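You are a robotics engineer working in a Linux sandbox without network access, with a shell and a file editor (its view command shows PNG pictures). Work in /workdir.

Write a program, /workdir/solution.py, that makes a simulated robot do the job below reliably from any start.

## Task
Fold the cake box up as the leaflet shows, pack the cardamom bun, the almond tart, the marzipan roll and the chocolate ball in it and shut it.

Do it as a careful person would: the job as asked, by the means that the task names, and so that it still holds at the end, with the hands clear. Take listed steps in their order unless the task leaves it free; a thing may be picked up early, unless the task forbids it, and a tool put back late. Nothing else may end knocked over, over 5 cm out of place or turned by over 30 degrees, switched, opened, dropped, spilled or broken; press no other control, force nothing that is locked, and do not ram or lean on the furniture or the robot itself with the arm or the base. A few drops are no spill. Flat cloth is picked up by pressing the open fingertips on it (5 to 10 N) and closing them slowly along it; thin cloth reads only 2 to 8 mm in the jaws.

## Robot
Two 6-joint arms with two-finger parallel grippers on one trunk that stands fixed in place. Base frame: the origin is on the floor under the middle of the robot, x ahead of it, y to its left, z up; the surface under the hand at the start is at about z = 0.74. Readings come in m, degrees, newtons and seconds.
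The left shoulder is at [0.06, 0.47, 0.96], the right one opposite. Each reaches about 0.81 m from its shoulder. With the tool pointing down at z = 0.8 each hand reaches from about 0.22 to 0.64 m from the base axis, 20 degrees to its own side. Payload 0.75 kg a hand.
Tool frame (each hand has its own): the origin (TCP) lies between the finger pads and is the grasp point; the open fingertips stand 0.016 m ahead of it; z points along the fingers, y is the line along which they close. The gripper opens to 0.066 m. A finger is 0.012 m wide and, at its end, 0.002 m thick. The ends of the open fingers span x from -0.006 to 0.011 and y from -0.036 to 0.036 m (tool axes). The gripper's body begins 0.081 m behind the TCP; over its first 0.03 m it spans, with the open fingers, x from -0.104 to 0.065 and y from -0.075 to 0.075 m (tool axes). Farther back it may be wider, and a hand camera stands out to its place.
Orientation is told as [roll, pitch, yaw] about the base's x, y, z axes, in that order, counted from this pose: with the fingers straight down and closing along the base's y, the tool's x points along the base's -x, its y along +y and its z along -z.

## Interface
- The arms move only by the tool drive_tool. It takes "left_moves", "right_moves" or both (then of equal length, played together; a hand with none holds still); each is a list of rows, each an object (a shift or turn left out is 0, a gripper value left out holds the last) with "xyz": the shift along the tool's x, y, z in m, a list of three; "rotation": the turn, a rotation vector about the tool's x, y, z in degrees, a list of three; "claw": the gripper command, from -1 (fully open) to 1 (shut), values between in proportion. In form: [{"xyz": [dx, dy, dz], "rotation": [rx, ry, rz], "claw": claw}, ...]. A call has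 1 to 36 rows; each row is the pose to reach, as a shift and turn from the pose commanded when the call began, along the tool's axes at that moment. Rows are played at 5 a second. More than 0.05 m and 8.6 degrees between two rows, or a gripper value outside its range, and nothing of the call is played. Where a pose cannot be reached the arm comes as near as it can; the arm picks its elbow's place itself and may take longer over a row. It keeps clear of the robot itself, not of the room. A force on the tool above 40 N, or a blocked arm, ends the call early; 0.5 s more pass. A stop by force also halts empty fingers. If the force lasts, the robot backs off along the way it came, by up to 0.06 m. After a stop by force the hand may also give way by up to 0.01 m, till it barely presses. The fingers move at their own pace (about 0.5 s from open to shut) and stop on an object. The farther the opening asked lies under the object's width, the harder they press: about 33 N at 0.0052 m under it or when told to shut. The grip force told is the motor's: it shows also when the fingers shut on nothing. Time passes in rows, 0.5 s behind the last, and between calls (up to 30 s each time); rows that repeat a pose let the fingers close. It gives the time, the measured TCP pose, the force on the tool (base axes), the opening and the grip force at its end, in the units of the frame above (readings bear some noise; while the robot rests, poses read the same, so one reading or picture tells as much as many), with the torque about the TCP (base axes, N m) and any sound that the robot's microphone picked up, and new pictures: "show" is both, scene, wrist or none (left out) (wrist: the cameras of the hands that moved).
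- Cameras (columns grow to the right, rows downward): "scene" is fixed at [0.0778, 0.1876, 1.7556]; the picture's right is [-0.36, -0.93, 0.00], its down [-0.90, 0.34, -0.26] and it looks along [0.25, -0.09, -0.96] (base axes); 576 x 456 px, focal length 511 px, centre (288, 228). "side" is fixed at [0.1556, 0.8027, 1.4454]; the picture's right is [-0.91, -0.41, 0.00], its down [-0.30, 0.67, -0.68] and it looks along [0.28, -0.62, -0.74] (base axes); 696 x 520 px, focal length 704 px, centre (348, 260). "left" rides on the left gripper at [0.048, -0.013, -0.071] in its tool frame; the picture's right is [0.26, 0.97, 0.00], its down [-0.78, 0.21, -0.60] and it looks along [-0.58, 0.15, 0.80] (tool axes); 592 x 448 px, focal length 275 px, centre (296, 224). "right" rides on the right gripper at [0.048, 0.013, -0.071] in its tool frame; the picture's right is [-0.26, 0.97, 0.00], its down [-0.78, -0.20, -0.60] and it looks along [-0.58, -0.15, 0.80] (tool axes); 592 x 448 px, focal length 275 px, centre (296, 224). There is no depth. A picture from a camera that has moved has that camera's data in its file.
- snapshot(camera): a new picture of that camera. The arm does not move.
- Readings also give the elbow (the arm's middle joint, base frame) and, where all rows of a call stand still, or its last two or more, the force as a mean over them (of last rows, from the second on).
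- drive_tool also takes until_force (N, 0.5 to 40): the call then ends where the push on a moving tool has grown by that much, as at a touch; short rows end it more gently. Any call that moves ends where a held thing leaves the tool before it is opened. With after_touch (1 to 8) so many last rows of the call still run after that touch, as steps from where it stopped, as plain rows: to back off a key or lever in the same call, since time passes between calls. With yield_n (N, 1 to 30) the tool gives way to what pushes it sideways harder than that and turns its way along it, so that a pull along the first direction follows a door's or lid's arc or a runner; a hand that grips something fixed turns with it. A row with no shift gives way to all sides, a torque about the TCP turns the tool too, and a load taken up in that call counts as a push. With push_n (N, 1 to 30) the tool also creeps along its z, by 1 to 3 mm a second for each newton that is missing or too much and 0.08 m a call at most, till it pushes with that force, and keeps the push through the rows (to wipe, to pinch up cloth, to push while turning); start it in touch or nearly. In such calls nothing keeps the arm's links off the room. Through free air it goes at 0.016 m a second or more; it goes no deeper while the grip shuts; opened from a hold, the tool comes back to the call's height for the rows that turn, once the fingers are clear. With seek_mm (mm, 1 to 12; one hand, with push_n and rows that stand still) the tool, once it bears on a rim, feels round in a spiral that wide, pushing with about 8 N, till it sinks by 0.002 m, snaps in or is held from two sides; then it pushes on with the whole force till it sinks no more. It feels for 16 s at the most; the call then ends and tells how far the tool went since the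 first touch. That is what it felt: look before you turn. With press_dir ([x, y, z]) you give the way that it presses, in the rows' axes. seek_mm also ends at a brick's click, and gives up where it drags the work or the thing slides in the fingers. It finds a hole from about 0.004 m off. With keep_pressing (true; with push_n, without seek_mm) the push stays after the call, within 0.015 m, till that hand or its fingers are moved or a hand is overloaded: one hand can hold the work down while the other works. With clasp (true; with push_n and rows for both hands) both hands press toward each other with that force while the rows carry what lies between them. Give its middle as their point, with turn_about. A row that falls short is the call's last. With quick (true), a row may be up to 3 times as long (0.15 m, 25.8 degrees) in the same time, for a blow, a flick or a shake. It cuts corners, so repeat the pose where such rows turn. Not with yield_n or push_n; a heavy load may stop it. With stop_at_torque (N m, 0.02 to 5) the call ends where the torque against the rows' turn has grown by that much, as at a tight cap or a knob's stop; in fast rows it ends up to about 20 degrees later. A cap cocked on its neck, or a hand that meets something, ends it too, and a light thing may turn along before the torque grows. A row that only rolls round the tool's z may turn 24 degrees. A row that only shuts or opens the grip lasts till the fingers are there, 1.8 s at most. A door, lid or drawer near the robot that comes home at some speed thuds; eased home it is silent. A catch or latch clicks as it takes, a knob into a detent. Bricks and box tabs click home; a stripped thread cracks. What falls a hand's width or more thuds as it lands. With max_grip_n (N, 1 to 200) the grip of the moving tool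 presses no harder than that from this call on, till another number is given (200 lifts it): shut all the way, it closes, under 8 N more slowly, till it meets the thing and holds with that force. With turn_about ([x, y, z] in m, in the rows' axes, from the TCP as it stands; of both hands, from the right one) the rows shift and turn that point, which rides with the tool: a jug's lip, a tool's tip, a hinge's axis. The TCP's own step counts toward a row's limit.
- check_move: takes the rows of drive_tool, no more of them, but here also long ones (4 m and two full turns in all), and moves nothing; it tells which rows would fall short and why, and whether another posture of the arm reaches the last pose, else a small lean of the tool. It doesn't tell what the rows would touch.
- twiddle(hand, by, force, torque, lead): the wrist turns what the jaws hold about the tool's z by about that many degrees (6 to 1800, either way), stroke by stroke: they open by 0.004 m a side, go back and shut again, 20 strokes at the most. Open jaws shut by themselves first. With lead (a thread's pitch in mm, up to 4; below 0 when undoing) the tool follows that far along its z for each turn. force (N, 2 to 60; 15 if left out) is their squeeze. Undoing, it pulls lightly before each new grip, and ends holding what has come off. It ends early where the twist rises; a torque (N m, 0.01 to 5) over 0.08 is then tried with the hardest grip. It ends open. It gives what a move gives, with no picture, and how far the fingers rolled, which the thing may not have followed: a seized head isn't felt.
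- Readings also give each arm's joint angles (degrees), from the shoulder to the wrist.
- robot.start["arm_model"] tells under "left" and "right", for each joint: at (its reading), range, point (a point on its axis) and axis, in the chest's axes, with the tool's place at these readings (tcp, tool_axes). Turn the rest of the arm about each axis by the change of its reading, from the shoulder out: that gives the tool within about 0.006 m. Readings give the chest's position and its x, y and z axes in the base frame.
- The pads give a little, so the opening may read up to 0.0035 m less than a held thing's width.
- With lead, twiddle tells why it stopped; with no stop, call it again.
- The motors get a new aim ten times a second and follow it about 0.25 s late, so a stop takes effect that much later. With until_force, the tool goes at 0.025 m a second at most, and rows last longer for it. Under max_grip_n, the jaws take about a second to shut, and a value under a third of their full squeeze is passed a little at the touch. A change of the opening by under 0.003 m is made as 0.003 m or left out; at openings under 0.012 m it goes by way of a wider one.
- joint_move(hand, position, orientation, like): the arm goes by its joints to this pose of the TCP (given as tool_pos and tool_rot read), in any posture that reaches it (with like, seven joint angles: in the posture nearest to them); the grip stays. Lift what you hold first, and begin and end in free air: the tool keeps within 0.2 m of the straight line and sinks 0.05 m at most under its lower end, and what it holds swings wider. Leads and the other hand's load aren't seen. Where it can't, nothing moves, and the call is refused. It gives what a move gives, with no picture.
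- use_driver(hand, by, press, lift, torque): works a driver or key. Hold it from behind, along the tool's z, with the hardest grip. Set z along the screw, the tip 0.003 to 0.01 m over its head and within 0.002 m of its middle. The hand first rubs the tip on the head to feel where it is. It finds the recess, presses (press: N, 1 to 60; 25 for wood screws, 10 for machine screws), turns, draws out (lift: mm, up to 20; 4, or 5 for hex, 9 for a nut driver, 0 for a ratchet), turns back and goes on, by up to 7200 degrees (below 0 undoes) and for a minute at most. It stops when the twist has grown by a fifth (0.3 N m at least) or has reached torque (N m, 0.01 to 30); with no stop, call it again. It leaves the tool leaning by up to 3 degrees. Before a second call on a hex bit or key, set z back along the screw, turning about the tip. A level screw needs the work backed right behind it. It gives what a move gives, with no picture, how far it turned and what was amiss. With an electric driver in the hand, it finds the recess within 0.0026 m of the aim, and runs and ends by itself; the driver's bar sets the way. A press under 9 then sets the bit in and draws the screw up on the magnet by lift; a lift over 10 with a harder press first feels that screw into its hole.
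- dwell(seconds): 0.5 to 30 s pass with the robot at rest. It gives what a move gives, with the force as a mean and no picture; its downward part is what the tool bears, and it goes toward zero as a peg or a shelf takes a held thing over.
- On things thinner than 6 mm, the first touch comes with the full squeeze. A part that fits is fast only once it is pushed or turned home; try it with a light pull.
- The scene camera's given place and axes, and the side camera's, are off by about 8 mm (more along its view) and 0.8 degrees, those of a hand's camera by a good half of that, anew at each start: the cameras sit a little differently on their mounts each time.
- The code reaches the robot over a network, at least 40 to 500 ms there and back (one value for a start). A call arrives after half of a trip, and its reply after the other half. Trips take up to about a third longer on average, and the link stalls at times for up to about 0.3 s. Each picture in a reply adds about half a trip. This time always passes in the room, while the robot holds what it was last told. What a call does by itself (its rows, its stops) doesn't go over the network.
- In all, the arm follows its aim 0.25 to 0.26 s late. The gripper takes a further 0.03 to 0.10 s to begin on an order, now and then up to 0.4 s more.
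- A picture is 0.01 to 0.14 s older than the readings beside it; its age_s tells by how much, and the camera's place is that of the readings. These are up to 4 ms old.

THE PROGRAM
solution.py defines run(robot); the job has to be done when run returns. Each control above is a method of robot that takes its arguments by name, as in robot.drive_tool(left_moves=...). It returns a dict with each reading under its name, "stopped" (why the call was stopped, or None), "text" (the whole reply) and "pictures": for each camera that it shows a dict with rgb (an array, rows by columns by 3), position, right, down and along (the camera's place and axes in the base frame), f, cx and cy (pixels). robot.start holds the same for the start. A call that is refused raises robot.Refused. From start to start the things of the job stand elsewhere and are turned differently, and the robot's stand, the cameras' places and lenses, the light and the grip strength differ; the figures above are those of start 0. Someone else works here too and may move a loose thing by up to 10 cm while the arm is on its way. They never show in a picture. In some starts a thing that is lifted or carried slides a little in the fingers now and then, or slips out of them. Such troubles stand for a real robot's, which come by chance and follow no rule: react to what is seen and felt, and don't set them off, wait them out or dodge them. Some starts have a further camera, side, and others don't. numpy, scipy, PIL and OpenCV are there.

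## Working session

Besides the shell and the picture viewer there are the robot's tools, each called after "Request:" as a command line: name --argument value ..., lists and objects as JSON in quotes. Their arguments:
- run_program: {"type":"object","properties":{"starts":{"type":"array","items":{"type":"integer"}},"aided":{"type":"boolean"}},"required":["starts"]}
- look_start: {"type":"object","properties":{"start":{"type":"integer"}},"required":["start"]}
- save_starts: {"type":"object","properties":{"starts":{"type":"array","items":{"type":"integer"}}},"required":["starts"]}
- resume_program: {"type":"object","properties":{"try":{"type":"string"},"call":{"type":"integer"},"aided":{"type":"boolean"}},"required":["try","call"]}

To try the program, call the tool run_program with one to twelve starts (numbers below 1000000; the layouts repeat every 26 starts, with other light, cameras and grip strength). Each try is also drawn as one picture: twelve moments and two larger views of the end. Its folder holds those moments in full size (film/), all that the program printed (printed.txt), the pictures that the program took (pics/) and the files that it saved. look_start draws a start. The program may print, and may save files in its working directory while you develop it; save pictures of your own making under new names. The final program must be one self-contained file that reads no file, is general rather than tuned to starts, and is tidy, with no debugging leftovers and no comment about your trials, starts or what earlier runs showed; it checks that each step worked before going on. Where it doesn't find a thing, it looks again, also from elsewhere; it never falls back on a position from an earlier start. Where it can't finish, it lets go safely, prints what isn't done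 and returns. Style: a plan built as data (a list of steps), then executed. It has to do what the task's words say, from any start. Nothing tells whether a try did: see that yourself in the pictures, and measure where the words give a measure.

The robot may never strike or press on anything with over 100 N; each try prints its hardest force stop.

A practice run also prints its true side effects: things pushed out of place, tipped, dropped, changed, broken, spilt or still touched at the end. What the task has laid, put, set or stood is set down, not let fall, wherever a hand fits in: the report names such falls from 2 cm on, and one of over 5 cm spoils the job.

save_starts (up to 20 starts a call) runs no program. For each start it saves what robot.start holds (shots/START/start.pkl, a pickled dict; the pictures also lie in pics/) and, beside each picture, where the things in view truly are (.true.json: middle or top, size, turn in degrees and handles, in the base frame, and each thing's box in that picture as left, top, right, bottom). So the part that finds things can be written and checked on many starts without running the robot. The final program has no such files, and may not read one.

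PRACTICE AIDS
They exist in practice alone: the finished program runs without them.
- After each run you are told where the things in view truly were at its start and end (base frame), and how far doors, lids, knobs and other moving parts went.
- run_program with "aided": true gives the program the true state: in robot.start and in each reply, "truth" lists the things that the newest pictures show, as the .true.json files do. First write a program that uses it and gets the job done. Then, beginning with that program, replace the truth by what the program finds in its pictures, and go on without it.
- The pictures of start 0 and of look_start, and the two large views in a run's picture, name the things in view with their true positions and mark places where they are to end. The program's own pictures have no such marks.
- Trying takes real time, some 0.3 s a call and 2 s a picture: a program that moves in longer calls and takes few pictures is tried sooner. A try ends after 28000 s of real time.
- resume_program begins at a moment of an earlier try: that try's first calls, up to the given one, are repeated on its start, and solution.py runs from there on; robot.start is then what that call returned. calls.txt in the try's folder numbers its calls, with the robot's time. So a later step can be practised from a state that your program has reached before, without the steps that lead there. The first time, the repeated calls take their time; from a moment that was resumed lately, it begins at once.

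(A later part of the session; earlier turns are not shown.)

```bash
cd /workdir && cat fin/f_fold.py
```

```text
# ------------------------------------------------------------------------------ breaking the creases

def seat(job, hinge, force, setback, lean=0, width=JAWS):
    """Press the left hand's inner fingertip on the card behind a crease. Rows are (lean, width, claw)."""
    def pose(row):
        lean, width, claw = row
        return hinge.aim((-setback, 3 + 2 * sin(lean)), lean, claw, finger=-width / 2)

    job.land('left', lambda: pose((lean, width, width)))
    job.loose = [{hinge.name: (max(-3, job.angle(hinge.name) - 15), min(108, job.angle(hinge.name) + 48))}]
    bearing = Bearing(job.rig, 'left', force, pose)
    bearing.build((lean, width, None))
    return bearing


def unseat(job, hinge, bearing):
    """Open, stand the hand up, lift it and see what angle the crease has kept."""
    for _ in range(4):
        lean = max(1, np.degrees(np.arcsin(bearing.arm.aim.axes[2, 1] * hinge.outer)))
        widths = ramp(bearing.arm.width, JAWS, max(2, int(lean / 7) + 1))
        bearing.asked *= 0.55
        rows = [(lean, widths[0], widths[0]), *zip(ramp(lean, 0, len(widths)), widths, widths)]
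        if job.move('left', bearing.aims(rows), speed=40, swing=8.01, grip=200):
            break
    job.lift('left')
    job.look(hinge.view, [job.rig.picture('left')])


def pinch_up(job, hinge, squeeze, top):
    """First lift of a flat panel: one tip on the table behind its edge, one on the card; squeeze and lean."""
    arm, span, lean = job.arms['left'], hinge.length + 4, -1.3
    width = min(JAWS, span + 5)
    bearing = seat(job, hinge, 24, 4, lean, width)
    unloaded = arm.torque @ arm.tips()[1][:, 0]
    for _ in range(12):
        axes = arm.tips()[1]
        drop = -axes[2, 1] * hinge.outer * width
        if drop > 2.9 or drop > 1.9 and abs(arm.torque @ axes[:, 0] - unloaded) > 0.35:
            break
        lean -= np.clip(0.6 * (2.2 - drop), 0.25, 0.7)
        bearing.go([(lean, width, None)], hold=1, gain=0.3)
    bearing.go([(lean, w, span - 10) for w in np.linspace(width, span, 3)], hold=6, grip=squeeze)
    for goal in ramp(lean, top, 6):
        if arm.width < span - 8 or arm.width < span - 6 and arm.squeeze < 2:
            break
        bearing.go([(a, arm.width, None) for a in ramp(lean, goal, 6 if lean < 10 else 3)], chunk=9)
        lean = goal
    unseat(job, hinge, bearing)


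def lever_up(job, hinge, most=None):
    """Bend a panel that is off the table further: catch its edge on the outer finger and lean, to most at most."""
    arm, length, rest, top = job.arms['left'], hinge.length, job.angle(hinge.name), 45
    setback = min(22, 61 - length * cos(rest), 0.6 * rest)
    bearing = seat(job, hinge, 20, setback)
    least = 0 if most is None else setback * cos(top) + length * cos(most - top) - 3
    bearing.go([(0, w, least) for w in ramp(JAWS, setback + length * cos(rest), 3)], hold=6, grip=6)
    edge = np.sqrt(length ** 2 - min(length, abs(arm.width - setback + 1)) ** 2)

    def width(lean):
        return setback * cos(lean) + np.sqrt(max(4, length ** 2 - (edge + setback * sin(lean)) ** 2))

    for start, end in zip(np.linspace(0, top, 7), ramp(0, top, 6)):
        excess = arm.width - width(start)
        bearing.go([(lean, max(3, width(lean) + excess), None) for lean in ramp(start, end, 3)])
    bearing.go([(top, arm.width, None)], hold=5)
    unseat(job, hinge, bearing)


def fold_over(job, hinge, angle):
    """Fold a standing panel far over toward the inner finger, so that it springs back to upright."""
    setback, top = min(42, 60 - hinge.length * cos(job.angle(hinge.name))), 42
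    bearing = seat(job, hinge, 18, setback)
    if 'side' in hinge.name:
        job.loose += [{hinge.name.replace('side', f'{end} ear'): (-45, 10)} for end in ('front', 'back')]
    width = (setback - 1) * sin(angle) / sin(angle - top)
    bearing.go([(lean, JAWS, None) for lean in ramp(0, top, 10)], chunk=2)
    bearing.go([(top, w, w) for w in ramp(JAWS, width, 12)], hold=3, grip=20)
    job.rig.dwell(6)
    bearing.asked *= 0.8
    bearing.go([(top, w, w) for w in ramp(width, JAWS, 6)], chunk=30, grip=200)
    unseat(job, hinge, bearing)


def bend(job, name, goal, spot, most=None):
    """Work a crease until it stays at goal by itself."""
    hinge, folds = Hinge(job, name), 0
    for stroke in range(12):
        if job.angle(name) >= goal or folds == 3:
            return
        place(job, spot)
        if job.angle(name) < 7:
            pinch_up(job, hinge, (9, 8, 11)[stroke % 3], 44 if name == 'inner wall' else 34)
        elif job.angle(name) < 58:
            lever_up(job, hinge, most)
        else:
            fold_over(job, hinge, max(140, goal + 67) + 3 * folds)
            folds += 1


def swing_ear(job, side, end):
    """One fingertip stands on the floor while the other swings an ear far round toward it."""
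    sx, sy, name = (1 if side == 'right' else -1), (1 if end == 'back' else -1), f'{side} {end} ear'
    start, bulge = max(0, job.angle(name)), max(0, 50 * cos(job.angle(f'{side} side')))

    def along(angle):
        return np.array([-sx * sin(angle), sy * cos(angle)])

    pin, angles = 44 * along(160), np.linspace(start, 155, 15)
    reaches = [np.interp(a, (start, 160), (28, 44)) * along(a) + (3 + max(0, bulge * cos(a)) / 2) * along(a - 90) - pin
               for a in angles]
    reaches.insert(0, JAWS * along(start - 80))
    spins = np.unwrap([heading(reach) for reach in reaches], period=360)
    rows = list(zip(spins, np.minimum(np.linalg.norm(reaches, axis=1), JAWS), [start, *angles]))

    def pose(row, flip):
        spin, width, angle = row
        slant, jaws = np.array([sx * np.interp(angle, (35, 90), (-7, 3)), 0]), polar(spin)
        slant += (7 - slant @ jaws) * jaws
        aim = job.aim((*pin + (sx * 91.4, sy * 73.3), 3), heading(slant), np.hypot(*slant), spin + 180 * flip, width)
        return aim._replace(offset=(flip - 0.5) * width)

    def wrist_turn(flip):
        with suppress(Unreachable):
            return np.abs(np.unwrap([job.arms['left'].joints(pose(row, flip))[5] for row in rows])).max()
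        return np.inf

    flip = min((0, 1), key=wrist_turn)
    job.land('left', lambda: pose(rows[0], flip), 0.082)
    job.loose = [{f'{side} side': (66, 99), name: (-20, 100)}]
    bearing = Bearing(job.rig, 'left', 22, lambda row: pose(row, flip))
    bearing.build(rows[0])
    bearing.go(rows[1:], hold=15, speed=25)
    spin, width, _ = rows[1 + np.argmin(np.abs(angles - 83))]
    bearing.asked *= 0.7
    bearing.go(list(zip(ramp(spins[-1], spin, 6), ramp(rows[-1][1], min(JAWS, width + 12), 6), [99] * 6)), 9, speed=20)
    job.lift('left', 0.085)
    job.look(Hinge(job, f'{side} side', (0, sy * 73.3 + 30)).view, [job.rig.picture('left')])


def turn_in_ear(job, side, end, goal, spot):
    for _ in range(3):
        if job.angle(f'{side} {end} ear') < goal:
            place(job, spot)
            swing_ear(job, side, end)


# ------------------------------------------------------------------------------- the front wall

SIDES = ('left', 'right')
LOCKED = {'front wall': 90, 'inner wall': 180, 'left side': 90, 'right side': 90, 'left front ear': 90,
          'right front ear': 90}
ROLL = {'front wall': (44, 100), 'inner wall': (12, 186)}


def hold_floor(job):
    job.hold_down('left', (-5, 45, 3), -90, 27, 90, 20)


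def wedge_front(job, spot):
    """The right hand gets under the raised inner wall and lifts the front wall, while the left holds the floor."""
    place(job, spot)
    hold_floor(job)
    job.loose = [{'front wall': (-2, 70), 'inner wall': (0, 60)}, *({f'{side} side': (60, 99)} for side in SIDES)]
    hinge, edge = Hinge(job, 'front wall', slant=True), 60 + 54 * cos(job.angle('inner wall'))

    def tip(place, force=(0, 0)):
        return hinge.aim(place, -42, JAWS, force, JAWS / 2)

    def behind(angle, push=1):
        return tip(48 * polar(angle) + 2 * polar(angle - 90) + (0, 1.5), push * min(4, angle / 10) * polar(angle + 90))

    job.travel('right', tip((edge + 8, 70)))
    job.move('right', [tip((edge + 8, 14))], speed=20, hold=1, free=True)
    for aims in ([tip((edge + 6, 4)), tip((edge - 12, 4))], [tip((88, 22), (-1, 2))], [tip((66, 4), (-2, 0))],
                 [tip((57, 8), (-2, 2)), tip((49, 18), (-2, 3)), behind(30)], [behind(45), behind(60)],
                 [behind(72), behind(81)]):
        job.move('right', aims, speed=10, hold=2)
    job.rig.dwell(1.5)
    job.move('right', [behind(66, 0), behind(48, 0), tip((50, 34)), tip((95, 85))], speed=20, hold=1)
    job.lift('left', 0.09)
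    job.survey()


def straddle(job, place, lean, width, force=(0, 0), claw=None, finger=-1):
    """The right hand astride the front wall, with its inner (-1) or outer (1) fingertip at a place."""
    near = job.local(np.r_[0.305, job.at(0, -70, 0)[1:]])[0]
    hinge = Hinge(job, 'front wall', (np.clip(near, -55, 0), 0), 270, slant=True)
    return hinge.aim(place, -lean, width if claw is None else claw, force, finger * width / 2)


def clinch(job):
    """Squeeze the doubled wall and slide the fingers down it, which drags its tabs into their slots."""
    arm, level = job.arms['right'], 17

    def height():
        return job.local(arm.tips()[0])[2]

    def clicked():
        return job.rig.clicks >= 2

    for squeeze, force in ((12, 23), (15, 27), (9, 23)):
        while height() < 10 and level < 28:
            level += 3
            job.ease('right', [straddle(job, (-12, level), 0, 15)], speed=6, hold=4, grip=200)
        job.move('right', [straddle(job, (-8, level), 0, 9, claw=0)], speed=8, hold=4, grip=200)
        if arm.width > 20 or clicked():
            break
        job.move('right', [arm.aim], hold=4, grip=squeeze)
        lower = straddle(job, (-8, height() - 1), 0, 9, claw=0)
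        with suppress(Unreachable):
            Bearing(job.rig, 'right', force, lambda _: lower).build(None, clicked)
        job.ease('right', [raised(arm.aim, 0)] * 2, hold=1)
        if clicked():
            job.expect(LOCKED)
            job.loose = []
            break
    aim, gape = raised(arm.aim, 0), 40 if clicked() else JAWS
    job.ease('right', [aim._replace(claw=w) for w in (14, 22, 22, 22, 40, gape, gape)] + [raised(aim, 0.1)], hold=1,
             grip=200)


def roll_front(job, spot):
    """Push the front wall upright and the inner wall over it and down."""
    if job.angle('left side') < 86:
        place(job, Spot((360, 180, 0), (345, 90, -10), (400, 245, 10)))
        carry(job, job.box[:3].copy(), 'left')
    carry(job, clear_pose(job, spot))
    place(job, spot)
    hold_floor(job)
    tip, job.loose, job.rig.clicks = partial(straddle, job), [ROLL], 0

    def pushing(wall, bend, lean, width=None, force=4, gap=0):
        """The inner fingertip is on the inner wall; with no width given, the outer one is behind the front wall."""
        reach, slope = np.interp(bend, (90, 120, 155), (28, 36, 46)), wall + bend
        top = 53.2 * polar(wall)
        spot = top + 6.7 * polar(wall + min(90, 0.65 * (bend - 20))) + reach * polar(slope)
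        gap += 3.5 + (52 - reach) * np.tan(np.radians(np.clip(113 - lean - slope, 0, 40)))
        spot += gap * polar(slope - 90)
        if width is None:
            jaws, out = polar(-lean), polar(wall - 90)
            width = max((top + 2 * out - spot) @ jaws, (2 - spot @ out) / (jaws @ out))
        return tip(spot + (0, 1.5), lean, width, force * polar(min(slope + 90, wall + 185)))

    def behind(wall, lean=33, width=JAWS, force=2, gap=2):
        """The outer fingertip is on the front wall."""
        return tip(47 * polar(wall) + gap * polar(wall - 90), lean, width, force * polar(wall + 90), finger=1)

    wall, bend = job.angle('front wall'), job.angle('inner wall')
    if bend < 70:
        start = pushing(wall, bend, 30, 0, 0, 20)
        above = raised(start, 0.06)
        stages = [([pushing(wall + 5, bend + 3, 30, 0, 1), pushing(max(70, wall), bend + 12, 30, 0, 3),
                    pushing(85, max(55, bend + 20), 30, 0)], None),
                  ([pushing(87, max(70, bend + 22), 27, 30), pushing(88, 90, 22)], None)]
    else:
        start = behind(wall, force=0, gap=8)
        above = start._replace(place=start.place - 0.06 * start.axes[:, 2])
        stages = [([behind(wall + 10), behind(74), behind(84)], None),
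                  ([behind(86, 30, 56), behind(87, 27, 48), behind(87, 24, 41), pushing(88, 95, 20)], None)]
    stages += [([pushing(89, 105, 17), pushing(89, 120, 12)], 14),
               ([pushing(89, 135, 7, force=5), pushing(89, 150, 3, force=6)], None),
               ([tip((-25, 17), 0, 29)], None), ([tip((-20, 17), 0, 22, claw=0)], 15),
               ([tip((-15, 17), 0, 17, claw=0)], 22)]
    job.travel('right', above)
    job.move('right', [start], speed=20, hold=1, free=True)
    job.expect({'front wall': 52, 'inner wall': 107})
    for aims, grip in stages:
        job.move('right', aims, speed=8, hold=4, grip=grip)
    clinch(job)
    job.lift('left', 0.09)
    look_at_roll(job)


def look_at_roll(job):
    """The front wall stays upright only while the inner wall is down behind it."""
    job.survey()
    if rolled(job):
        job.expect({'inner wall': 180})


def rolled(job):
    return job.angle('front wall') > 80


def locked(job):
    return rolled(job) and job.rig.clicks >= 2


def press_ridge(job):
    """Press on the inner edge of the rolled wall's top, to push tabs that are in their slots home."""
    arm = job.arms['right']
    lean = next((lean for lean in (3, 6, 9) if arm.reaches(job.aim((-15, -66, 110), 90, lean, 180))), 12)

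    def pose(_=None):
        return job.aim((-15, -69.5, 58), 90, lean, 180, 0)
    job.land('right', pose, 0.05)
    Bearing(job.rig, 'right', 26, pose).build(None, lambda: locked(job))
    job.lift('right', 0.05)


def lock_front(job, spot):
    if not rolled(job):
        roll_front(job, spot)
    else:
        place(job, spot)
        job.park('left')
        job.loose = [ROLL]
        job.land('right', lambda: straddle(job, (-20, 13), 0, 34), 0.07)
        clinch(job)
    if rolled(job) and not locked(job):
        job.park('left')
        job.loose = [ROLL]
        press_ridge(job)
    if job.loose:
        look_at_roll(job)
```

```bash
cd /workdir && cat fin/g_pack.py
```

```text
# ------------------------------------------------------------------------------------- the lid

def on_lid(wall, lid, along, inside=0):
    """The place on the lid so far along it and off its inner face, as seen from the back wall's hinge."""
    return 53.4 * polar(wall) + along * polar(wall + lid) + inside * polar(wall + lid + 90) + (0, 1.5)


def lid_angles(job):
    return [job.angle(name) for name in ('back wall', 'lid', 'flap')]


def loosen_lid(job, wall, lid):
    job.loose = [{'back wall': wall, 'lid': lid}, {'flap': (30, 96)}]


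def back_ears(job):
    return min(job.angle(f'{side} back ear') for side in SIDES)


def flatten_ears(job, spot):
    """Fold the back ears flat to the sides once more: the rising back wall jams under an ear that sticks out."""
    place(job, spot)
    job.park('left')
    job.hold_down('right', (0, -70, 58), 90, 35, 180, 12, JAWS)
    for name, sx in (('left back ear', -1), ('right back ear', 1)):
        if job.angle(name) < 85:
            way = [job.aim((sx * (91.4 - 40 * sin(angle)), 73.3 + 40 * cos(angle), 36), -90, 15, 90, 0)
                   for angle in np.linspace(job.angle(name) - 32, 153, 9)]
            job.travel('left', raised(way[0], 0.04))
            job.loose.append({name: (60, 108)})
            job.move('left', way[:1], hold=1, free=True)
            job.move('left', way, speed=12, hold=10)
            job.move('left', [way[-3], way[-5], raised(way[-5], 0.045)], speed=15)
    job.lift('right')
    job.look(lambda: job.aim((0, 120, 130), 0, 0, 0, JAWS))


def hoist_lid(job):
    """Pull the lid up by its flap, taut, so that the back wall's crease gives and the lid's stays straight."""
    hinge, (wall, lid, flap) = Hinge(job, 'back wall'), lid_angles(job)

    def holding(wall, lid, flap, claw=0, pull=0, above=0):
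        place = on_lid(wall, lid, 143) + (20 + above) * polar(wall + lid + flap)
        return hinge.aim(place, wall + lid + flap - 90, claw, pull * polar(wall + lid + 15))

    loosen_lid(job, (0, 40), (-3, 24))
    job.travel('left', holding(wall, lid, flap, 34, above=70))
    job.move('left', [holding(wall, lid, flap, 34)], speed=15, hold=1, free=True)
    job.move('left', [holding(wall, lid, flap)], hold=5)
    if job.arms['left'].width < 0.6:
        raise Moved('the fingers missed the flap')
    job.move('left', [holding(max(a, wall), 8, np.interp(a, (0, 50), (flap, 45)), pull=min(5, a / 3))
                      for a in (6, 12, 20, 30)], speed=15, hold=2)
    job.move('left', [holding(a, 8, f, pull=5) for a, f in ((42, 45), (52, 43), (62, 40))], speed=15, hold=5)
    job.move('left', [holding(45, 7, 45, pull=2), holding(24, 3, flap), holding(24, 3, flap, 36),
                      holding(24, 3, flap, 36), holding(24, 3, flap, 36, above=50)], speed=15, hold=1)
    job.expect({'back wall': 22})
    job.survey()


def push_lid_up(job):
    """Push the back wall upright from behind the lid's far end, and let it spring back."""
    hinge, (wall, lid, _) = Hinge(job, 'back wall'), lid_angles(job)
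    edge = on_lid(wall, lid, 143)

    def behind(wall, lid, force=0):
        return hinge.aim(on_lid(wall, lid, 127, -4), -50, 0, force * polar(wall + lid + 70))

    loosen_lid(job, (9, 60), (-3, 24))
    job.travel('left', hinge.aim(edge + (45, 30), -50, 0))
    job.move('left', [hinge.aim(edge + (16, -26), -50)], hold=1, free=True)
    job.move('left', [behind(a, lid + 4, 1.5) for a in np.linspace(wall - 3, 65, 5)], speed=20, hold=1)
    job.move('left', [behind(a, 12, 2) for a in (75, 85, 94)], speed=15, hold=15)
    job.move('left', [behind(a, 6) for a in (80, 65, 50, 38)] + [hinge.aim(on_lid(38, 6, 127, -4) + (40, 0), -50)],
             hold=1)
    job.expect({'back wall': 42})
    job.survey()


def raise_lid(job, spot):
    """Break the back wall's crease while the box is empty and the right hand can hold its floor."""
    place(job, spot)
    job.park('left')
    job.hold_down('right', (-35, 20, 3), 90, 22, 90, 18)
    if job.angle('back wall') < 14:
        hoist_lid(job)
    if job.angle('back wall') >= 14 and job.arms['right'].aim.force.any():
        push_lid_up(job)
    job.lift('right', 0.1)


def on_wall(job, lean, push, down=2):
    """The open left hand astride the lid's hinge: one finger behind the back wall, the other over the lid."""
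    return Hinge(job, 'back wall').aim((2.2, 45.5), -lean, JAWS, (-push, -down), JAWS / 2)


def tip_lid_over(job):
    """The left hand stands the back wall up and tips the lid forward, while the right keeps the box in place."""
    hinge, (wall, lid, _) = Hinge(job, 'back wall'), lid_angles(job)

    def stop(y=-82, z=40, push=0):
        return job.aim((0, y, z), 90, 45, 180, JAWS)._replace(force=job.vector(0, push))

    def under_lid(wall, bend, along, force=0, gap=0):
        bend = min(lid, 12) + bend
        push = force * polar(wall + bend + 90) + (0, -1.5 * (force > 1))
        return hinge.aim(on_lid(wall, bend, along, -3.5 - gap), -68, JAWS, push, -JAWS / 2)

    job.travel('right', stop(-112, 90))
    job.glance('right')
    job.move('right', [stop(-92)], hold=1, free=True)
    job.move('right', [stop()], speed=5, hold=1)
    loosen_lid(job, (30, 96), (-3, 96))
    start = under_lid(wall, 0, 75, gap=10)
    job.travel('left', start._replace(place=start.place + job.vector(0, 0.085, 0.01)))
    job.move('left', [start], speed=20, hold=1, free=True)
    job.move('left', [under_lid(wall + 3, 0, 75, 1), under_lid(68, 4, 70, 1.5)], speed=10, hold=2)
    job.rig.move({'left': [under_lid(80, 7, 64, 2), under_lid(90, 10, 58, 2.5)], 'right': [stop(push=1)]}, 10, hold=2)
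    job.rig.move({'left': [on_wall(job, 64, 4.5, 1.5)], 'right': [stop(push=3.5)]}, 6, hold=2)
    for lean in (46, 30):
        job.move('left', [on_wall(job, lean, 4.5)], swing=2.5, hold=2)
    job.rig.move({'left': [on_wall(job, 30, 0.5)], 'right': [stop()]}, hold=2)
    job.move('right', [stop(-115, 45), stop(-150, 110)], speed=15)


def lid_rise(job):
    """The lid's slope, as the left hand astride its hinge feels it."""
    inner, outer = (job.local(job.arms['left'].finger(sign)) for sign in (-1, 1))
    return heading((outer[1] - inner[1] - 2.5, inner[2] - 54))


def tucked(job):
    return job.angle('lid') > 72 and job.angle('flap') > 80


def shut(job):
    wall, lid, _ = lid_angles(job)
    return wall > 83 and wall + lid > 176.5


def tuck_flap(job):
    """The right hand's upper finger folds the flap in until its lower one meets the front wall. The left
    hand bears against that and lowers the lid. True if the flap has gone in."""
    hinge, lean = Hinge(job, 'back wall'), 30

    def fingers(place, push=0, above=42, ahead=17.5):
        """The upper fingertip is at a place, so far above and ahead of the lower one."""
        width = np.hypot(ahead, above)
        return hinge.aim(place, heading((ahead, above)), width, (push, 0), width / 2)

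    def lower(rise, push, aim):
        nonlocal lean
        for _ in range(4):
            lean = np.clip(lean + 0.9 * (rise - lid_rise(job)), rise - 8, 36)
            hold = on_wall(job, lean, max(0.5, push - 0.7))
            hold = hold._replace(place=hold.place - shift)
            job.rig.move({'left': [hold], 'right': [aim]}, speed=5, swing=2.5, hold=1)
            if lid_rise(job) < rise + 2:
                return
        raise Failed('the lid does not go down')

    shift, flap = np.zeros(3), job.angle('flap')
    lower(25, 0, fingers((-205, 150)))
    shift = job.vector(0, job.local(job.arms['left'].finger(1))[1] - 78.8) / 1000
    job.box[:2] += 1000 * shift[:2]
    lid = 90 - lid_rise(job)
    hanging = 90 + lid + flap
    touch = on_lid(90, lid, 143) + 27 * polar(hanging) + 2 * polar(hanging - 90)
    job.move('right', [fingers(touch + 16 * polar(hanging - 90))], speed=15, hold=1, free=True)
    job.move('right', [fingers(touch)], speed=8)
    lower(24, 2, fingers((-145, 92), 2))
    for rise, height, ahead in ((24, 90, 17.5), (19, 78, 15.5), (13, 65, 12.5)):
        lower(rise, 4.5, fingers((ahead - 155.5, height), 4.5, min(42, height - 42), ahead))
    lower(12, 0, fingers((-148, 67), 0, 23, 12.5))
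    job.move('right', [fingers((-185, 85), 0, 40), fingers((-205, 130))], speed=15, hold=1)
    job.expect({'back wall': 89, 'lid': 91 - lid_rise(job), 'flap': 100})
    pictures = [job.rig.picture('right'), job.rig.picture('scene')]
    job.box = fit_box(pictures, job.box, [{'lid': (69, 90), 'flap': (30, 111)}]).state
    return tucked(job)


def press_lid(job):
    """Press the lid's front edge home, take the left hand away and let the creases settle."""
    def over(z, down=0):
        return job.aim((0, -52, z), 90, 45, 90, 0)._replace(force=-down * UP)

    job.travel('right', over(115))
    job.move('right', [over(85), over(55, 8)], speed=6, hold=5)
    away = raised(job.arms['left'].aim, 0)
    if away.place[2] < TABLE + 0.1:
        job.ease('left', [away._replace(place=away.place + job.vector(0, y, z))
                          for y, z in ((0.015, 0.004), (0.08, 0.12))], speed=20, hold=1)
    job.rig.dwell(15)
    job.ease('right', [over(58), over(100), job.aim((0, -120, 170), 90, 45, 90)], speed=8, hold=1)
    job.rig.dwell(5)


def shut_lid(job, spot):
    if tucked(job):
        job.park('left')
    else:
        place(job, spot)
        tip_lid_over(job)
        if not any(tuck_flap(job) for _ in range(3)):
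            raise Failed('the flap does not go in')
    press_lid(job)
    job.expect({'back wall': 88, 'lid': 92, 'flap': 88})
    job.loose = [{'back wall': (30, 96), 'lid': (30, 99)}, {'flap': (30, 96)}]
    job.survey()


# ------------------------------------------------------------------------------------ the cakes

FOOT = TABLE + 0.004


def overlook(job, place, height):
    """A picture from the right hand's camera, held straight over a place."""
    for lean, spin in product((20, 28, 36), (150, 180, 120)):
        axes = leaning(spin - 90, lean, spin + 180)
        aim = Aim(place + height * UP + axes @ (TIP - mount('right', np.zeros(6))[0]), axes, JAWS)
        if job.arms['right'].reaches(aim):
            job.travel('right', aim)
            return job.rig.picture('right')
    raise Unreachable('the right hand cannot look there')


def locate_cake(job, cake):
    """Look for a cake over the tray, then wherever the scene camera suggests, then all round."""
    if job.tray is None:
        job.park('right')
        scene = job.rig.picture('scene')
        seen = [find_cake(scene, each, np.array([0.42, -0.22, FOOT]), 220) for each in CAKES.values()]
        job.tray = np.median([sighting.place for sighting in seen], 0)
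    places = [job.tray, job.at(0, -110, 4), job.at(0, -20, 4), job.tray + [0.09, 0, 0], job.tray - [0.09, 0, 0],
              job.tray - [0, 0.12, 0]]
    for place in places:
        with suppress(Unreachable):
            seen = find_cake(overlook(job, place, 0.27), cake, place, 170)
            if seen.match > 0.38:
                return seen
    raise Failed('it is nowhere to be seen')


def in_box(job, place):
    x, y, _ = job.local(place)
    return abs(x) < 78 and abs(y) < 60


def grasp(cake, foot, lean, spin):
    """The Aim at which the pads lie on both sides of a cake's widest part."""
    ahead = (cake.girth - 6) * np.tan(np.radians(lean))
    return Aim(foot + np.r_[ahead * polar(spin - 90), 6] / 1000, leaning(spin - 90, lean, spin))


def pack(job, name, spot):
    """Take a cake gently from the tray and set it down in its slot."""
    cake, arm = CAKES[name], job.arms['right']
    place(job, spot)
    job.park('left')
    seen = locate_cake(job, cake)
    if in_box(job, seen.place):
        job.packed.add(name)
        return
    at_rest = np.linalg.norm(seen.place - job.sighted.get(name, 0)) < 0.004
    job.sighted[name] = seen.place

    def put(lean):
        return grasp(cake, job.at(*cake.slot[:2], 3.5), lean, cake.slot[2] + job.box[2])

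    lean = next((lean for lean in range(20, 36, 3) if arm.reaches(put(lean), raised(put(lean), 0.075))), 36)
    length, width = 2 * half_sizes(cake)
    goal, gape = arm.joints(put(lean)), max(40, width + 10)
    spins = seen.yaw + np.array([90, 270]) if length > width else np.arange(0, 360, 15)
    spins = [spin for spin in spins if arm.reaches(grasp(cake, seen.place, lean, spin))]
    if not spins:
        raise Failed('it lies out of reach')
    spin = min(spins, key=lambda s: np.abs(arm.joints(grasp(cake, seen.place, lean, s), goal) - goal)[3:].sum())
    take = grasp(cake, seen.place, lean, spin)._replace(claw=gape)
    job.travel('right', raised(take, 0.045))
    close_up = find_cake(job.rig.picture('right'), cake, seen.place, 24)
    along, aside, _ = (close_up.place - seen.place) @ take.axes
    if close_up.match > 0.3 and abs(aside) < 0.006 and abs(along) < 0.012:
        take = take._replace(place=take.place + 0.5 * aside * take.axes[:, 1])
    elif not at_rest:
        raise Failed('it has been moved')
    job.make_sure()
    job.move('right', [raised(take, 0.022)], speed=12, hold=1, free=True)
    job.move('right', [take], speed=7, hold=1, free=True)

    def holds():
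        return 0.6 * width < arm.width < width + 4 and arm.squeeze > 0.8

    def set_down(aim):
        job.move('right', [raised(aim, 0.015)], speed=12, hold=1, free=True)
        job.move('right', [aim], speed=5, hold=1)
        job.move('right', [aim._replace(claw=gape)], hold=3)
        back = aim._replace(place=aim.place - 0.02 * aim.axes[:, 2])
        job.move('right', [back, raised(back, 0.085)], speed=15, hold=1, grip=200)

    def bring(aims, **how):
        job.move('right', aims, **how)
        if not holds():
            raise Failed('it slipped from the fingers')

    def level(end):
        way = job.rig.arc('right', arm.aim, end)
        return [aim._replace(place=on) for aim, on in zip(way, ramp(arm.aim.place, end.place, len(way)))]

    gate = put(lean)._replace(place=put(lean).place - job.vector(0, cake.slot[1] + 135) / 1000)
    take = take._replace(claw=None)
    bring([take._replace(claw=0)], hold=9, grip=3)
    try:
        bring([raised(take, 0.043)], speed=12)
        bring(level(raised(gate, 0.043)), speed=25)
        bring([raised(gate, 0.072), raised(put(lean), 0.072)], speed=22, hold=1, free=True)
    except Failed:
        if holds():
            job.move('right', level(raised(take, arm.aim.place[2] - take.place[2])), speed=22)
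            set_down(take)
        raise
    set_down(put(lean))
    seen = find_cake(job.rig.picture('right'), cake, job.at(*cake.slot[:2], 3), 45)
    if seen.match > 0.25 and in_box(job, seen.place):
        job.packed.add(name)


# ------------------------------------------------------------------------------------- the plan

SIDE_RIGHT = Spot((370, 180, 2), (285, 140, -12), (390, 240, 16), [(150, 0)])
LID_EDGES = Spot((372, 150, 5), (338, 125, 0), (398, 205, 12))
SIDE_LEFT = Spot((418, 210, 0), (402, 186, -10), (440, 250, 5))
EARS_LEFT = Spot((390, 220, 0), (362, 181, -7), (420, 250, 7))
EARS_RIGHT = Spot((360, 220, 0), (311, 181, -7), (385, 245, 7), [(155, -60), (155, 60)])
WEDGING = Spot((360, 215, 0), (335, 121, -7), (385, 237, 7), [(0, -200)])
PACKING = Spot((335, 110, -5), (311, 91, -10), (354, 128, 0))
FILLED = Spot((335, 110, -5), (303, 80, -15), (362, 135, 5))

# act(job, *details) is tried until done(job) holds. If it never does, the job goes on only if enough(job) holds.
Step = namedtuple('Step', 'what act details done enough tries', defaults=(None, 4))


def stays(name, least):
    return lambda job: job.angle(name) >= least


def crease(name, goal, least, spot, most=None):
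    return Step(f'fold the {name} up', bend, (name, goal, spot, most), stays(name, goal), stays(name, least), 3)


def ear(side, end, goal, spot):
    name = f'{side} {end} ear'
    return Step(f'turn the {name} in', turn_in_ear, (side, end, goal, spot), stays(name, goal), stays(name, 55), 2)


def packing(name):
    return Step(f'pack the {name}', pack, (name, FILLED), lambda job: name in job.packed, tries=7)


PLAN = [
    Step('find the blank', calibrate, (), lambda job: job.room is not None),
    crease('right side', 58, 50, SIDE_RIGHT),
    crease('right wing', 82, 74, LID_EDGES),
    crease('flap', 42, 30, LID_EDGES, most=98),
    crease('left side', 58, 50, SIDE_LEFT),
    crease('left wing', 82, 74, SIDE_LEFT),
    crease('inner wall', 7, 6, SIDE_LEFT),
    crease('left side', 86, 78, EARS_LEFT),
    ear('left', 'back', 66, EARS_LEFT),
    ear('left', 'front', 76, EARS_LEFT),
    crease('right side', 86, 78, EARS_RIGHT),
    ear('right', 'back', 66, EARS_RIGHT),
    ear('right', 'front', 76, EARS_RIGHT),
    Step('lift the front wall', wedge_front, (WEDGING,), stays('front wall', 25)),
    Step('roll the inner wall over and click it home', lock_front, (PACKING,), locked, rolled, 5),
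    Step('set the back ears square', flatten_ears, (PACKING,), lambda job: back_ears(job) >= 83,
         lambda job: back_ears(job) >= 70, 2),
    Step('raise the back wall and lid', raise_lid, (PACKING,), stays('back wall', 33), stays('back wall', 20)),
    *map(packing, CAKES),
    Step('shut the lid', shut_lid, (FILLED,), shut)]


def carry_out(job, step):
    """Try a step until it is done; tells why it isn't, or None."""
    def holds(check):
        return check and not job.loose and check(job)

    trouble = 'it did not stay'
    for _ in range(step.tries):
        if holds(step.done):
            return None
        try:
            step.act(job, *step.details)
        except Failed as failure:
            trouble = str(failure)
            job.let_go()
            with suppress(Failed):
                job.survey()
    return None if holds(step.done) or holds(step.enough) else trouble


def run(robot):
    job = Job(robot)
    for i, step in enumerate(PLAN):
        trouble = carry_out(job, step)
        if trouble:
            print(f'Could not {step.what}: {trouble}.')
            print('Not done:', '; '.join(left.what for left in PLAN[i:]))
            break
    else:
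        print('The box is folded, packed and shut.')
    with suppress(Failed):
        job.park('left', 'right')
```

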